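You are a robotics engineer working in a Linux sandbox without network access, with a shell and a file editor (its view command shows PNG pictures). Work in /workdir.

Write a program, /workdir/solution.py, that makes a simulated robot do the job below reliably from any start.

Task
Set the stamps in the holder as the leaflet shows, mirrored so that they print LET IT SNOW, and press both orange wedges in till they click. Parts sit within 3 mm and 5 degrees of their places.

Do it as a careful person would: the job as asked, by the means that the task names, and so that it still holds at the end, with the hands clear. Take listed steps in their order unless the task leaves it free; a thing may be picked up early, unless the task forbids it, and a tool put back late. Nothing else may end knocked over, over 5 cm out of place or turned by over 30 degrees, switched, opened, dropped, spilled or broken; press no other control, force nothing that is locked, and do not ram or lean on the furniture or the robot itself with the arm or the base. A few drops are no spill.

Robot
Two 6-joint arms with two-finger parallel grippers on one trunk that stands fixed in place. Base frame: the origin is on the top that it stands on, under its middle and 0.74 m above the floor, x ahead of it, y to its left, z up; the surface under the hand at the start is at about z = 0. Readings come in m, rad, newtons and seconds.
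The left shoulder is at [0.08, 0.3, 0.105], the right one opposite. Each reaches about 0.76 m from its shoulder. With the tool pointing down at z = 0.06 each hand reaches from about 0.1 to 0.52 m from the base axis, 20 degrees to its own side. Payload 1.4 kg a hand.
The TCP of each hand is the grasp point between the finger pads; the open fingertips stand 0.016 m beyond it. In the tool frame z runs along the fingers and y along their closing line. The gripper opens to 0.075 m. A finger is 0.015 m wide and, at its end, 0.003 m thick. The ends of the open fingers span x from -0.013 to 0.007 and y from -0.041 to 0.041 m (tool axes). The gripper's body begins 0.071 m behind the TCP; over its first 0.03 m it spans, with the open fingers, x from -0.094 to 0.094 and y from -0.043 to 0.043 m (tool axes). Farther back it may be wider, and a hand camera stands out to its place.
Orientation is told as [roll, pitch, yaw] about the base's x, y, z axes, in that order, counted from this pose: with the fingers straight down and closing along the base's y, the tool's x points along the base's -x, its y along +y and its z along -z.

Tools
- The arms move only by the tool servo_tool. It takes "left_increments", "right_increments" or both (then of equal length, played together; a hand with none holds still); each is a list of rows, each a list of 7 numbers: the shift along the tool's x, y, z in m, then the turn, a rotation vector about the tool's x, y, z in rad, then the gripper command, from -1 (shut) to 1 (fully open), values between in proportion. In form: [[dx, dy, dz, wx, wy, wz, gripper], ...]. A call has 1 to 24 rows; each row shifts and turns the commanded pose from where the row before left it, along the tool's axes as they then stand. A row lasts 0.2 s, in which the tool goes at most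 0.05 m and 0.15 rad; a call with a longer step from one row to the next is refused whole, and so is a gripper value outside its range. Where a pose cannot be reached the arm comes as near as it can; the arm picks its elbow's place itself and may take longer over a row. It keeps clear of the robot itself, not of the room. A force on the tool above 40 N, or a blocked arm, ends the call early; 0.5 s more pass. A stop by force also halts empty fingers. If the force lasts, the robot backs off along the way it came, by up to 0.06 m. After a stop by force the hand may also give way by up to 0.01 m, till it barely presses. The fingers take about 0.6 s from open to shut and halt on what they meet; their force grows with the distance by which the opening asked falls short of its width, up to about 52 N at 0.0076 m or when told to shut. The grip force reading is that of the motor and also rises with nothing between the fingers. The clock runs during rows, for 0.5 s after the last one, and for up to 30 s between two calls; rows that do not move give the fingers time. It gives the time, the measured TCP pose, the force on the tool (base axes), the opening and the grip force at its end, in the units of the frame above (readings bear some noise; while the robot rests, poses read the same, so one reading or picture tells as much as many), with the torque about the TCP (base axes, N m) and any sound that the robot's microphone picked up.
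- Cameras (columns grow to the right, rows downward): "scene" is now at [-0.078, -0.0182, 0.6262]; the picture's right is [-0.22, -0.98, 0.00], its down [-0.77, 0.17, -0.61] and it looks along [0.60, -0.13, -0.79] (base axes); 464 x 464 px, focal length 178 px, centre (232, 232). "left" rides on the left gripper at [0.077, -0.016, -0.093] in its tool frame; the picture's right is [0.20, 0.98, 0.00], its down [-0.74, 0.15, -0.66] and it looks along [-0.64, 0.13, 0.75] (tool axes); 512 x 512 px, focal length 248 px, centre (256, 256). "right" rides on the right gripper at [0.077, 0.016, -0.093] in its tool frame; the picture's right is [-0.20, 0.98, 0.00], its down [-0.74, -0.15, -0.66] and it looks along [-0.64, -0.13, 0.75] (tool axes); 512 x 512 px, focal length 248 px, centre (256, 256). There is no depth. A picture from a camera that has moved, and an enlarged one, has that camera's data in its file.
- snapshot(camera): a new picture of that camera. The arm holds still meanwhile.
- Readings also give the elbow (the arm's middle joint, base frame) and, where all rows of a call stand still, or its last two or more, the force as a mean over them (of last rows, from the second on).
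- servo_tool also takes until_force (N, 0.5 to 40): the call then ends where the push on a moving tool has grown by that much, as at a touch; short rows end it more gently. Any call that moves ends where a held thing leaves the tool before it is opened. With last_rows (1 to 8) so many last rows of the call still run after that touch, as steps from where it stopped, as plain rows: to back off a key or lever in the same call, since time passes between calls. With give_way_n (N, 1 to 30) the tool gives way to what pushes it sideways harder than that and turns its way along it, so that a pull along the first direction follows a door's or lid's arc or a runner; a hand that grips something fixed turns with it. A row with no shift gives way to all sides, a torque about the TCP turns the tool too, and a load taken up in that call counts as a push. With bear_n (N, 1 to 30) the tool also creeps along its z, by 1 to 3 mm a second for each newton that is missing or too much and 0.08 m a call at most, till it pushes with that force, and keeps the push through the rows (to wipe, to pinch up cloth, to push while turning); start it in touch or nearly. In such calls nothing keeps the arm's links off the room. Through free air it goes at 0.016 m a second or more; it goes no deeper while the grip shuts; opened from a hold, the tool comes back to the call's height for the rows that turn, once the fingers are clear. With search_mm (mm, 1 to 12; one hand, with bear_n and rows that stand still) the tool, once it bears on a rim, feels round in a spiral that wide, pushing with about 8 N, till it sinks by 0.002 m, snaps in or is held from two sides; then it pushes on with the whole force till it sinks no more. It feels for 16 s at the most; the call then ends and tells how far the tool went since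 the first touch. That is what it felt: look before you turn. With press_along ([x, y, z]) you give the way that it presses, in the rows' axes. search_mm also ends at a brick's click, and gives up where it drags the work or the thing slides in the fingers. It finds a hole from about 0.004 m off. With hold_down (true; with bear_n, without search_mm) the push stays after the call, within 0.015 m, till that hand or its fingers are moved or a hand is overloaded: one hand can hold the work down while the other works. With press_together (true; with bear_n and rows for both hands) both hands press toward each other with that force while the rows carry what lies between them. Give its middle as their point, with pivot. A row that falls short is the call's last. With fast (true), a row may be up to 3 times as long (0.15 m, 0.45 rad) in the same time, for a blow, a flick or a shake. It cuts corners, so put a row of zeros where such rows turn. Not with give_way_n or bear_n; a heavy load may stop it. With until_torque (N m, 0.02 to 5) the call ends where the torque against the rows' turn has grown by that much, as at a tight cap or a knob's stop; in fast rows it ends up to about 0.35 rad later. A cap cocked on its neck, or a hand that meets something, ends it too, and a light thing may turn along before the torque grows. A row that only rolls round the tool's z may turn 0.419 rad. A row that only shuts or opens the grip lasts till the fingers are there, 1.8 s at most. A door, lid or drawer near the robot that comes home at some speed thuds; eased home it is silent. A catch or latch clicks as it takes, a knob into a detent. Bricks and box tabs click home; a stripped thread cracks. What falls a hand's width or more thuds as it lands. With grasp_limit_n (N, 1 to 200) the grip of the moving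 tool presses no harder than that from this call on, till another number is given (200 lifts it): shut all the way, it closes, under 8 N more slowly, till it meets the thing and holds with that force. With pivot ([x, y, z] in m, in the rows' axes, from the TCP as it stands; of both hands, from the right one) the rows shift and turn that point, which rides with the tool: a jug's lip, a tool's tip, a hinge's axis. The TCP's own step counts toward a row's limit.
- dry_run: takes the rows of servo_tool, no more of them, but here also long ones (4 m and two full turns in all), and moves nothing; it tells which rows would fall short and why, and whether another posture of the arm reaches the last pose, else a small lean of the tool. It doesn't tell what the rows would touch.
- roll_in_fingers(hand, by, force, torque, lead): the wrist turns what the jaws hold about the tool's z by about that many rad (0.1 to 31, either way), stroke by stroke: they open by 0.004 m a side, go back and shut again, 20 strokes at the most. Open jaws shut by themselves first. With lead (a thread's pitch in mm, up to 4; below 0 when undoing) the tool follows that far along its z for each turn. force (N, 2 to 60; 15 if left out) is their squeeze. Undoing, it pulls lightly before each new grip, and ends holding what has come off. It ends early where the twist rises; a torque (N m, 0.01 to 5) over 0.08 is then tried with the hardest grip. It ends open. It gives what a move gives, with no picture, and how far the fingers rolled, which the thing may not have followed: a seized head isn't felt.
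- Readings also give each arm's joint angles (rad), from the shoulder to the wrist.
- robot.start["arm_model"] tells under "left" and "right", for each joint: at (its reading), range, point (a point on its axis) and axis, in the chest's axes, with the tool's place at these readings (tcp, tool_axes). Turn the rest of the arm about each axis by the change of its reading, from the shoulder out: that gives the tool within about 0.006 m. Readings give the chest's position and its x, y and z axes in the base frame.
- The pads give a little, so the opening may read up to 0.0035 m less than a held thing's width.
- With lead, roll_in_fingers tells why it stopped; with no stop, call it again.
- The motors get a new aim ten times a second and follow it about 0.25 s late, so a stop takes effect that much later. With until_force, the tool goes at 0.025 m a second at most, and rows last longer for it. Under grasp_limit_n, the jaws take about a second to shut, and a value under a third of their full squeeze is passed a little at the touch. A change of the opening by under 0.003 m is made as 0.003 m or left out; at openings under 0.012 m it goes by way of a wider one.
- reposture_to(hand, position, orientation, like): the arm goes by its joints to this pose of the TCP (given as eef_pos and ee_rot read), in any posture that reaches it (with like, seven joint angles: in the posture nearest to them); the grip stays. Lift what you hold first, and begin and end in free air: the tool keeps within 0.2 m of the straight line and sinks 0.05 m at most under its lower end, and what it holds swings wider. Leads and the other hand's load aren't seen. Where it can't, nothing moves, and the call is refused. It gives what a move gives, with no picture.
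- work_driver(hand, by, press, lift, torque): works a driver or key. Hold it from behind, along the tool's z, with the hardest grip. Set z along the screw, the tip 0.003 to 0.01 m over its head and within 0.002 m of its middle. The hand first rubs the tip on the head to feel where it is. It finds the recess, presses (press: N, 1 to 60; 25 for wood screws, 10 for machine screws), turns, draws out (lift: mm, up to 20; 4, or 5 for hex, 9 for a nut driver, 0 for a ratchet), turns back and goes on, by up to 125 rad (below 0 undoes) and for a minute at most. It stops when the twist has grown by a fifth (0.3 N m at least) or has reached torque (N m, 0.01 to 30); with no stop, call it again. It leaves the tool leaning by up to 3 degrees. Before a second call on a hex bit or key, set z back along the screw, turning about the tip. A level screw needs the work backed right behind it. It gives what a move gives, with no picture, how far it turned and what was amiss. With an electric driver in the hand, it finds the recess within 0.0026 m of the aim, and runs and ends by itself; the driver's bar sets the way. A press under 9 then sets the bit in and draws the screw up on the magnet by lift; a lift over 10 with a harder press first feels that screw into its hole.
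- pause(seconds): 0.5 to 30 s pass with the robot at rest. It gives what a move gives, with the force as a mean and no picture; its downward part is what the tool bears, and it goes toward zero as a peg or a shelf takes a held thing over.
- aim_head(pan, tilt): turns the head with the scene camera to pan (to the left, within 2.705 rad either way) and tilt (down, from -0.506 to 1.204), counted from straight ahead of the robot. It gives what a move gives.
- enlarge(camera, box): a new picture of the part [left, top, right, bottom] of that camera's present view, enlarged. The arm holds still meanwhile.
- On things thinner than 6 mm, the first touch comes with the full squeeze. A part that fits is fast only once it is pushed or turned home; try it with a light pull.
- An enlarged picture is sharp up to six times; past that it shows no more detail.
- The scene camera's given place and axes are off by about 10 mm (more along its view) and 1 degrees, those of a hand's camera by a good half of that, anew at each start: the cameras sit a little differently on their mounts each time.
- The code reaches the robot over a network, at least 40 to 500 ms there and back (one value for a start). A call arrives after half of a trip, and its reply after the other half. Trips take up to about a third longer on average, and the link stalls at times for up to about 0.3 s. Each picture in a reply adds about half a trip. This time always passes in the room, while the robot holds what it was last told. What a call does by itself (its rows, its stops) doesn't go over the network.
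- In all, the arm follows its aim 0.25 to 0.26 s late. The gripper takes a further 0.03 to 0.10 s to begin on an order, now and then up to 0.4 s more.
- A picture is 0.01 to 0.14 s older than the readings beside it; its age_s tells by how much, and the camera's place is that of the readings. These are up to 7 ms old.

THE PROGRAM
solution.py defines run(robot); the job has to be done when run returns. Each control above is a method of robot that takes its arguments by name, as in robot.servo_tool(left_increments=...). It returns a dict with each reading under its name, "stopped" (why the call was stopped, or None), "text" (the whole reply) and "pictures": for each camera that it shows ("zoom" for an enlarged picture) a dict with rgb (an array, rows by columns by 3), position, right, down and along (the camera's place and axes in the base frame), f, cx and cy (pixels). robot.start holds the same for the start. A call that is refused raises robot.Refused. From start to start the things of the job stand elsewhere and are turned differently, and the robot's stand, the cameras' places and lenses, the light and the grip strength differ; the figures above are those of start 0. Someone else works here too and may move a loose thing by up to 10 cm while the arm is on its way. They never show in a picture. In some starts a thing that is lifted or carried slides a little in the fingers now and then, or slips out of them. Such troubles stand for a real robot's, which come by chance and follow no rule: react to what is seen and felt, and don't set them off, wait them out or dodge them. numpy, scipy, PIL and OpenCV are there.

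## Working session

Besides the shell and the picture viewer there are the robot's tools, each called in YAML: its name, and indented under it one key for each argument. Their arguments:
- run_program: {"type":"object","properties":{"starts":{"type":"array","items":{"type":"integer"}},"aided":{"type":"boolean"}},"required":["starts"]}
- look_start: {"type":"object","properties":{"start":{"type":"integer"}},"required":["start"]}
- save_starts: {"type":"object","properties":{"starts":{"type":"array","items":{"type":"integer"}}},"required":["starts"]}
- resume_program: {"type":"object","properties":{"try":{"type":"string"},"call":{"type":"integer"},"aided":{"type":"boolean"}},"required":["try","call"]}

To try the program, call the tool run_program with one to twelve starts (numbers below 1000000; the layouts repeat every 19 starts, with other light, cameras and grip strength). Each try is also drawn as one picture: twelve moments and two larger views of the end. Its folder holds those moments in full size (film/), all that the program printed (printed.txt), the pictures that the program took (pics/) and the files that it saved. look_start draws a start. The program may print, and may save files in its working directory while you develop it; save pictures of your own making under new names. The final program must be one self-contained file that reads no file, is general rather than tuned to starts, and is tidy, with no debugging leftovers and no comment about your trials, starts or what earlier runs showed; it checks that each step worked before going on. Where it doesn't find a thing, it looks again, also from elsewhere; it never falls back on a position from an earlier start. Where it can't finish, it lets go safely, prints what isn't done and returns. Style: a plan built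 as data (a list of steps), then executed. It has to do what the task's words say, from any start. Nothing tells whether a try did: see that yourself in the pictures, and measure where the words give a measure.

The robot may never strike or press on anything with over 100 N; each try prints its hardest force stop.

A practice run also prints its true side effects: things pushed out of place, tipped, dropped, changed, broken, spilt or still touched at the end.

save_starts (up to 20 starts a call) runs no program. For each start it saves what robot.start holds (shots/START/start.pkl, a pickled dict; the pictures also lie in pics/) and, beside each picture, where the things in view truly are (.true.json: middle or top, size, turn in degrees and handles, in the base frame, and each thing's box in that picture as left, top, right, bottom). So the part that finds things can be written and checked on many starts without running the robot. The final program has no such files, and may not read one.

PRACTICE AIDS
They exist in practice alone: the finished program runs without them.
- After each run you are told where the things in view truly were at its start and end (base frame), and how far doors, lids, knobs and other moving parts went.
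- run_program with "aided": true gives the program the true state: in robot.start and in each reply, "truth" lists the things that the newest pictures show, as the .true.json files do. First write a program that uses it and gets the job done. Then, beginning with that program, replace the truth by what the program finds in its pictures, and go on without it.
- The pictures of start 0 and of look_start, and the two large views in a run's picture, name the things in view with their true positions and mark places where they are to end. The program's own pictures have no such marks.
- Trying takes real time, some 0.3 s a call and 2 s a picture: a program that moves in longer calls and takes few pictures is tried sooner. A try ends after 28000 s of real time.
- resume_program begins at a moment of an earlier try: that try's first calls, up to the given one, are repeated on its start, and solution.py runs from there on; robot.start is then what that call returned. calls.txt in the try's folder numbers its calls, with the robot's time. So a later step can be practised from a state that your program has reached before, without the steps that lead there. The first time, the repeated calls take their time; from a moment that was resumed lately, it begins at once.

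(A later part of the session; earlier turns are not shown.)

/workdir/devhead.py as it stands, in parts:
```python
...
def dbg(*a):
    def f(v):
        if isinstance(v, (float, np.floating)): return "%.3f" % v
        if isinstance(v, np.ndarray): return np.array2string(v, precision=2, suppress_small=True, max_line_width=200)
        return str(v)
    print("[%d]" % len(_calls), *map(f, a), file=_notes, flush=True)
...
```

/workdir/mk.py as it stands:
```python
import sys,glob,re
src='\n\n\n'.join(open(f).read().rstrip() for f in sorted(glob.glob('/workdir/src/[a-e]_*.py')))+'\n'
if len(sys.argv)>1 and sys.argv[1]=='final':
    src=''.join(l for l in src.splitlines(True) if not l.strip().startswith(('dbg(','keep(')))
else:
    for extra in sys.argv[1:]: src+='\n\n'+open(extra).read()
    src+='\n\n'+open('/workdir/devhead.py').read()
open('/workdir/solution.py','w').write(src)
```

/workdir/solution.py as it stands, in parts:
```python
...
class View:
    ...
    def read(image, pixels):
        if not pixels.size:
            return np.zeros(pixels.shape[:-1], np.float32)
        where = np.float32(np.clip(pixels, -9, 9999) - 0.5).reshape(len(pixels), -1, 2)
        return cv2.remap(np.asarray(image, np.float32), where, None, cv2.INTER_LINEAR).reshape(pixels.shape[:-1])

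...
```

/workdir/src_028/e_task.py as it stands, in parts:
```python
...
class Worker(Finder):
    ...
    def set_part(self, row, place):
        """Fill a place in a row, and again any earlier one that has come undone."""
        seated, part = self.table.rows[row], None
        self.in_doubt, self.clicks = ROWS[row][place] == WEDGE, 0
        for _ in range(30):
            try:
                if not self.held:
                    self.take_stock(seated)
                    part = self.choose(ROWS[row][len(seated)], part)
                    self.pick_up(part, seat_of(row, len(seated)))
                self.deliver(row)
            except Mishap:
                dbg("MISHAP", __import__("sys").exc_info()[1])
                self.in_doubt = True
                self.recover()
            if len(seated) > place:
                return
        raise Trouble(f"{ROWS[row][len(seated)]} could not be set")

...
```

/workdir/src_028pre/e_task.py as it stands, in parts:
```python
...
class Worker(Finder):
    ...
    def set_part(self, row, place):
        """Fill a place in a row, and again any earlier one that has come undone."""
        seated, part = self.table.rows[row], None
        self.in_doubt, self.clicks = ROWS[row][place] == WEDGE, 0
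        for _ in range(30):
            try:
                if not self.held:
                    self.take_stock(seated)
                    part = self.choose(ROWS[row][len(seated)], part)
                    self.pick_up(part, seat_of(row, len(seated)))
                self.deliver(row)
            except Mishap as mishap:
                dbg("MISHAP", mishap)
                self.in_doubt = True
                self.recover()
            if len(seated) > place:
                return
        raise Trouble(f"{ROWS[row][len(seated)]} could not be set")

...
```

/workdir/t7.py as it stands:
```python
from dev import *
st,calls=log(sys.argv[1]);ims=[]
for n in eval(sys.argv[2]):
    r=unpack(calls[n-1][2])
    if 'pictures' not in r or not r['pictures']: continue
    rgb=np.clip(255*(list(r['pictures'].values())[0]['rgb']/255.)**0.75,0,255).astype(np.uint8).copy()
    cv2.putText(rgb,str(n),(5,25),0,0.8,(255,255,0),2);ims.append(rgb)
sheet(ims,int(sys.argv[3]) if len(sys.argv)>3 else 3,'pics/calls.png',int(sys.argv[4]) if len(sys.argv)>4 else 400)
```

View /workdir/pics/a.png

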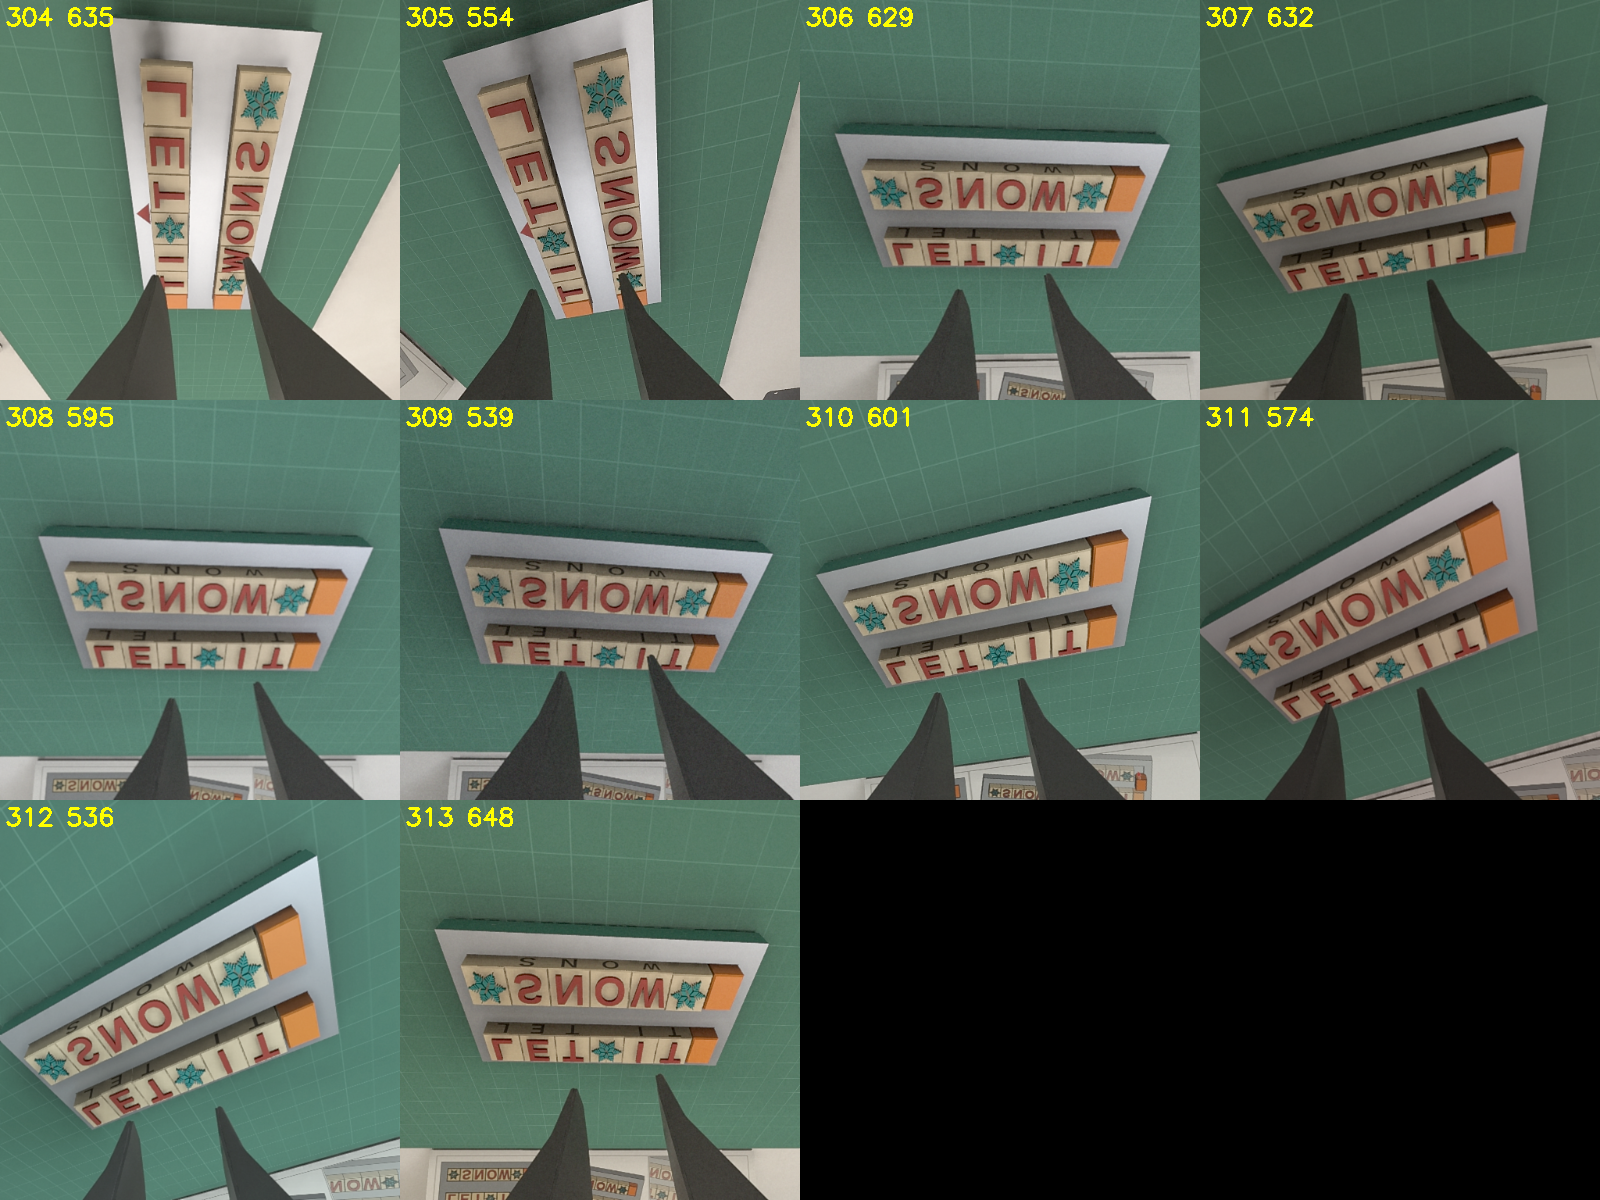

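```bash
cd /workdir && for d in runs/02[0-7]_*; do [ -f $d/notes.txt ] && { n=$(grep -c "slipped" $d/notes.txt); m=$(grep -c MISHAP $d/notes.txt); echo "$d slips $n mishaps $m"; }; done | column -c 200; for d in runs/02[0-3]_* runs/02[5-7]_*; do [ -f $d/notes.txt ] && grep -B4 "slipped" $d/notes.txt | cut -c1-170 | sed "s|^|${d#runs/} |"; done | head -90
```

```text
021_start110 [201]   play right 5 t 358.700 [ 374.67 -416.57   77.63] F [0.4, -0.1, -1.7] w 0.023  
021_start110 [201]   off [ 0.56  0.77  1.08  0.12  0.01 -0.12]
021_start110 [202]   grasp 1.319 [ 1.31 -0.29 20.05] [ 1.81  0.   18.14] [ 0.02 -0.41 -0.01]
021_start110 [203]   play right 22 t 362.600 [ 366.58 -169.17   94.04] F [2.1, 1.0, 0.4] w 0.000 stopped in row 15 (right hand): the held thing left the tool; the commanded pose is no
021_start110 [203] MISHAP the part slipped out
023_start134 [77] DROP L [20.52 -5.33 48.14]
023_start134 [78]   play right 9 t 175.600 [ 346.48 -242.02   97.3 ] F [2.1, 1.3, 0.9] w 0.023  
023_start134 [79]   play right 1 t 176.800 [ 347.15 -243.33   97.7 ] F [1.1, 1.0, 0.5] w 0.045  
023_start134 [80]   play right 1 t 178.400 [ 347.55 -242.64   98.  ] F [-0.8, 0.3, 0.0] w 0.000  
023_start134 [80] MISHAP the part slipped out
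023_start134 --
023_start134 [137] DROP E [-24.42 -19.58  40.64]
023_start134 [138]   play right 21 t 300.300 [ 302.75 -232.74   90.54] F [0.3, -0.3, 0.3] w 0.023  
023_start134 [139]   play right 1 t 301.500 [ 302.26 -232.43   90.45] F [-1.0, 0.2, 0.9] w 0.045  
023_start134 [140]   play right 1 t 302.800 [ 302.05 -233.02   90.24] F [1.1, 0.6, -0.9] w 0.000  
023_start134 [140] MISHAP the part slipped out
023_start134 --
023_start134 [196] DROP T [-6.63  5.94 38.84]
023_start134 [197]   play right 9 t 406.600 [ 320.47 -190.17   84.95] F [1.5, 0.2, 0.1] w 0.023  
023_start134 [198]   play right 1 t 407.800 [ 320.37 -190.47   84.55] F [1.4, 1.3, 0.6] w 0.045  
023_start134 [199]   play right 1 t 409.100 [ 321.06 -190.09   84.84] F [0.6, 0.4, -0.7] w 0.000  
023_start134 [199] MISHAP the part slipped out
023_start135 [89] DROP L [ 22.19 -18.39  54.2 ]
023_start135 [90]   play right 12 t 209.100 [ 357.8  -200.99  102.98] F [2.7, 0.8, 0.1] w 0.023  
023_start135 [91]   play right 1 t 210.300 [ 357.91 -201.    103.5 ] F [-0.2, -0.7, -1.5] w 0.045  
023_start135 [92]   play right 1 t 211.500 [ 357.92 -201.61  103.6 ] F [1.5, 1.2, 0.1] w 0.000  
023_start135 [92] MISHAP the part slipped out
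023_start135 --
023_start135 [122] DROP E [25.83 -2.99 64.52]
023_start135 [123]   play right 15 t 265.500 [ 360.38 -158.7   112.46] F [-2.7, -1.3, -1.1] w 0.023  
023_start135 [124]   play right 1 t 266.700 [ 360.78 -158.1   112.75] F [0.0, -0.2, 0.0] w 0.045  
023_start135 [125]   play right 1 t 268.100 [ 360.09 -158.2   112.32] F [-1.3, -0.6, -0.9] w 0.000  
023_start135 [125] MISHAP the part slipped out
023_start135 --
023_start135 [193]   play right 24 t 412.200 [ 320.14 -170.8    95.98] F [-2.9, -1.7, -0.9] w 0.023  
023_start135 [194]   play right 3 t 413.600 [ 323.37 -156.57   87.1 ] F [-2.4, -2.1, -0.8] w 0.023  
023_start135 [195]   play right 1 t 414.800 [ 324.46 -155.97   87.5 ] F [-0.1, -0.5, 0.8] w 0.045  
023_start135 [196]   play right 1 t 416.200 [ 324.47 -156.27   87.2 ] F [2.1, 1.1, 0.5] w 0.000  
023_start135 [196] MISHAP the part slipped out
023_start135 --
023_start135 [232] DROP * [  2.14 -34.15  45.15]
023_start135 [233]   play right 9 t 474.700 [ 336.76 -151.47   92.27] F [2.9, 0.5, 0.0] w 0.023  
023_start135 [234]   play right 1 t 476.100 [ 337.16 -150.39   93.04] F [0.9, 0.3, 0.8] w 0.045  
023_start135 [235]   play right 1 t 477.300 [ 337.05 -150.29   93.04] F [1.2, 0.8, -0.5] w 0.000  
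023_start135 [235] MISHAP the part slipped out
023_start135 --
023_start135 [267] DROP I [19.63 14.52 51.25]
023_start135 [268]   play right 10 t 535.700 [352.9  -71.81  96.99] F [-2.7, -3.0, -1.1] w 0.023  
023_start135 [269]   play right 1 t 536.900 [352.59 -71.71  97.07] F [-1.0, -1.4, -0.6] w 0.045  
023_start135 [270]   play right 1 t 538.200 [352.82 -72.61  96.35] F [-2.5, -1.9, -1.5] w 0.000  
023_start135 [270] MISHAP the part slipped out
023_start135 --
023_start135 [302]   off [ 1.36 -0.7   2.16  0.08 -0.    0.08]
023_start135 [303]   grasp 1.195 [ 3.11  0.55 17.74] [ 3.24  0.   16.18] [ 0.    1.36 -0.01]
023_start135 [303] PUT 1.842 [0.28 0.03 0.01] 35.000
023_start135 [304]   play right 18 t 628.700 [261.54  30.78  76.25] F [1.2, 1.1, 1.3] w 0.000 stopped in row 18 (right hand): the held thing left the tool; the commanded pose is now t
023_start135 [304] MISHAP the part slipped out
023_start136 [77] DROP L [ 22.19 -18.39  54.2 ]
023_start136 [78]   play right 10 t 179.600 [ 355.82 -158.53  100.59] F [2.5, 1.2, 0.8] w 0.023  
023_start136 [79]   play right 1 t 180.900 [ 356.02 -158.53  100.57] F [0.1, 0.3, -0.5] w 0.045  
023_start136 [80]   play right 1 t 182.200 [ 356.   -157.53  101.37] F [2.4, 0.9, 0.5] w 0.000  
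023_start136 [80] MISHAP the part slipped out
023_start136 --
023_start136 [164] DROP E [25.83 -2.99 64.52]
023_start136 [165]   play right 8 t 371.100 [ 356.86 -110.71  112.75] F [-2.7, -1.9, -0.9] w 0.023  
023_start136 [166]   play right 1 t 372.400 [ 356.97 -110.91  112.85] F [-1.1, 0.0, -0.5] w 0.045  
023_start136 [167]   play right 1 t 373.900 [ 356.76 -110.81  113.04] F [-0.1, 1.1, 1.0] w 0.000  
023_start136 [167] MISHAP the part slipped out
023_start136 --
023_start136 [267] DROP T [-11.43 -22.56  38.01]
023_start136 [268]   play right 10 t 594.100 [ 322.99 -114.49   84.06] F [1.1, 1.4, 1.9] w 0.023  
023_start136 [269]   play right 1 t 595.400 [ 322.81 -114.8    83.74] F [1.8, 1.6, 0.8] w 0.045  
023_start136 [270]   play right 1 t 596.800 [ 322.2  -115.01   84.07] F [2.1, 1.7, 0.4] w 0.000  
023_start136 [270] MISHAP the part slipped out
023_start136 --
023_start136 [304] DROP * [  2.14 -34.15  45.15]
023_start136 [305]   play right 11 t 663.000 [334.13 -94.49  94.8 ] F [-1.3, -2.2, -0.7] w 0.023  
023_start136 [306]   play right 1 t 664.300 [333.82 -93.97  94.8 ] F [-0.1, -0.4, -1.3] w 0.045  
023_start136 [307]   play right 1 t 665.800 [333.61 -93.77  94.91] F [0.1, -0.7, 0.0] w 0.000  
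023_start136 [307] MISHAP the part slipped out
026_start170 [392]   off [ 0.68  1.95  1.36 -0.4   0.09  0.12]
026_start170 [393]   grasp 1.176 [-0.71 -0.34 18.34] [ 1.47  0.   17.08] [ 0.02 -0.28 -0.02]
026_start170 [393] PUT 1.156 [0.27 0.07 0.01] -0.000
026_start170 [394]   play left 7 t 756.900 [272.53  93.59  86.13] F [-0.8, 0.3, -0.4] w 0.000 stopped in row 6 (left hand): the held thing left the tool; the commanded pose is now the
026_start170 [394] MISHAP the part slipped out
027_start167 [110]   off [-1.43 -0.13  0.63  0.03 -0.16 -0.05]
027_start167 [111]   grasp 1.174 [ 2.19 -0.59 17.13] [ 2.43  0.   17.17] [-0.03 -0.31  0.  ]
027_start167 [111] PUT 1.196 [ 0.22 -0.27  0.01] 20.000
027_start167 [112]   play right 16 t 241.600 [ 187.27 -253.06   83.88] F [0.1, 0.1, 2.5] w 0.000 stopped in row 10 (right hand): the held thing left the tool; the commanded pose is no
027_start167 [112] MISHAP the part slipped outbash: column: command not found
```

```bash
cd /workdir && tail -42 runs/024_start153/notes.txt | cut -c1-200; cat runs/024_start153/printed.txt | cut -c1-300; cat x_drop.py
```

```text
[612] leads 0
[613]   play right 10 t 1144.300 [223.28  56.74 161.88] F [1.0, 0.8, 1.0] w 0.034  
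[614] leads 0
[615]   play right 24 t 1150.200 [ 100.63 -616.96  229.35] F [1.0, -1.8, 2.0] w 0.034  
[616]   play right 9 t 1152.600 [-112.39 -542.3   245.26] F [0.7, -1.0, 0.2] w 0.034  
[617]   play left 22 t 1157.700 [399.73 264.54 181.22] F [-3.1, 0.5, -2.2] w 0.034  
[618] leads 0
[619]   play left 10 t 1160.800 [377.23 149.52 163.05] F [2.5, -0.9, 0.7] w 0.034  
[620] leads 0
[621] leads 0
[622] leads 0
[623]   play left 24 t 1167.100 [-120.29  540.76  236.9 ] F [0.0, -0.1, 0.0] w 0.034  
[624]   play left 1 t 1167.900 [-120.29  540.76  236.9 ] F [-0.8, 0.1, 0.3] w 0.034  
[625] leads 0
[626] leads 0
[627]   play left 24 t 1174.000 [445.46 127.06 198.96] F [-4.4, 1.9, -3.6] w 0.034  
[628]   play left 15 t 1177.700 [  96.57 -160.2   163.79] F [-0.4, -1.2, 1.0] w 0.034  
[629] leads 0
[630]   play left 24 t 1183.600 [320.95 561.06 221.8 ] F [2.8, 3.5, 1.1] w 0.034  
[631]   play left 15 t 1187.300 [-115.78  538.5   236.69] F [-1.8, 1.6, 1.7] w 0.034  
[632]   play right 24 t 1192.700 [ 236.45 -454.04  174.66] F [0.2, -0.4, 1.6] w 0.034  
[633] leads 0
[634]   play right 8 t 1195.400 [ 249.55 -291.16  174.28] F [1.7, 0.0, 1.4] w 0.034  
[635] leads 0
[636]   play right 20 t 1200.400 [  79.62 -567.27  174.37] F [0.1, -0.1, 0.4] w 0.034  
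[637] leads 0
[638]   play right 8 t 1203.000 [ 250.23 -575.52  176.79] F [-1.6, 2.6, -2.3] w 0.034  
[639] leads 0
[640]   play right 20 t 1208.000 [  64.34 -100.87  176.41] F [0.3, 1.2, 1.2] w 0.034  
[641] leads 0
[642]   play right 18 t 1212.700 [ 413.67 -416.72  175.25] F [0.8, 0.7, -0.3] w 0.034  
[643] leads 0
[644]   play right 18 t 1217.200 [ 275.67 -122.1   175.32] F [0.5, -0.3, 0.7] w 0.034  
[645] leads 1
[646]   play right 7 t 1219.700 [ 311.74 -198.09   83.39] F [2.1, 1.8, 0.2] w 0.034  
[647]  part? stamp 0.806 [ 308.4  -185.9    26.83]
[647]   moved new
[647]   is N [0.79 0.79 0.74] up [-0.14  0.67  0.73] yaw -84.483
[647] PICK N right inf [ 311.34 -196.07   40.92] tilt -42.209 skew 0.000
[648]   play right 24 t 1229.400 [  33.97 -594.75  208.94] F [-0.8, 0.7, -2.2] w 0.034  
[649]   play right 9 t 1231.800 [-110.29 -542.33  244.87] F [0.6, 1.6, -0.9] w 0.034  
[649] cpu 149.188
Stopped: N cannot be gripped where it lies. Not done: set N in row 2; set O in row 2; set W in row 2; set * in row 2; set wedge in row 2; press the wedge of row 2 home; check both rows; withdraw the hands
_insert, _state = Worker.insert, {}
def _dropping(self, arm, seat):
    rng = _state.setdefault("rng", np.random.default_rng(int(abs(self.robot.start["pictures"]["scene"]["position"][0]) * 1e6)))
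    key = tuple((at(seat) * 1e3).round())
    if key not in _state:
        _state[key] = 1
        if rng.random() < 0.5:
            off = rng.uniform([-30, -40, 38], [30, 15, 65]) * MM
            dbg("DROP", self.held.name, off * 1e3)
            self.travel(arm, arm.joints_for(self.table.holder @ shift(off) @ seat @ self.grasp))
            self.set_fingers(arm, 45 * MM)
            self.set_fingers(arm, 0)
    return _insert(self, arm, seat)
Worker.insert = _dropping
```

```bash
cd /workdir && grep -n "DROP" runs/024_start153/notes.txt; awk '/DROP N/{f=1} f' runs/024_start153/notes.txt | grep -v "play\|leads 0" | head -50 | cut -c1-160; python3 t7.py 024_start153 "[645,647]" 2 512
```

```text
235:[120] DROP T [-23.14  -7.78  58.18]
509:[277] DROP T [ 4.44  8.73 64.44]
760:[398] DROP wedge [ 13.14 -22.05  38.69]
853:[448] DROP * [-27.73  -6.84  39.17]
972:[515] DROP N [ 24.   -24.25  49.25]
[515] DROP N [ 24.   -24.25  49.25]
[518] MISHAP the part slipped out
[523]   seated * [0.88 0.69 0.88 0.69] 0.876
[523]   seated S [0.96 0.43 0.92 0.42] 0.959
[523]  part? stamp 0.689 [ 231.87 -238.85   36.28]
[523]  part? wedge 0.112 [ 403.8  -319.57   18.46]
[564] leads 1
[575]  part? stamp 0.977 [ 230.46 -245.39   24.17]
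[575]   moved [-1.89 -2.25  0.6   0.1   0.   -0.  ]
[575]   is * [0.88 0.88 0.75] up [1. 0. 0.] yaw 50.586
[575]  part? stamp -0.013 [ 486.36 -145.63   17.64]
[645] leads 1
[647]  part? stamp 0.806 [ 308.4  -185.9    26.83]
[647]   moved new
[647]   is N [0.79 0.79 0.74] up [-0.14  0.67  0.73] yaw -84.483
[647] PICK N right inf [ 311.34 -196.07   40.92] tilt -42.209 skew 0.000
[649] cpu 149.188
```

View /workdir/pics/calls.png

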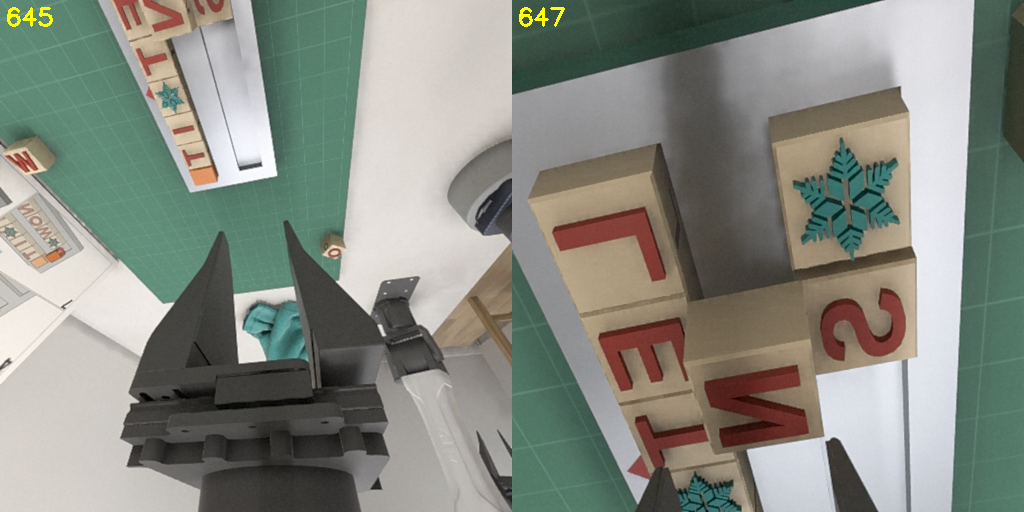

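```bash
cd /workdir && python3 - <<'EOF'
p='src/e_task.py'; s=open(p).read()
a='''            except Mishap:
                dbg("MISHAP", __import__("sys").exc_info()[1])
'''
assert s.count(a)==2
s=s.replace(a,'''            except Mishap as mishap:
                dbg("MISHAP", mishap)
                print(f"Trying again: {mishap}.")
''')
open(p,'w').write(s)
EOF
python3 mk.py; grep -n "Trying again" solution.py
```

```text
1550:                print(f"Trying again: {mishap}.")
1792:                print(f"Trying again: {mishap}.")
```

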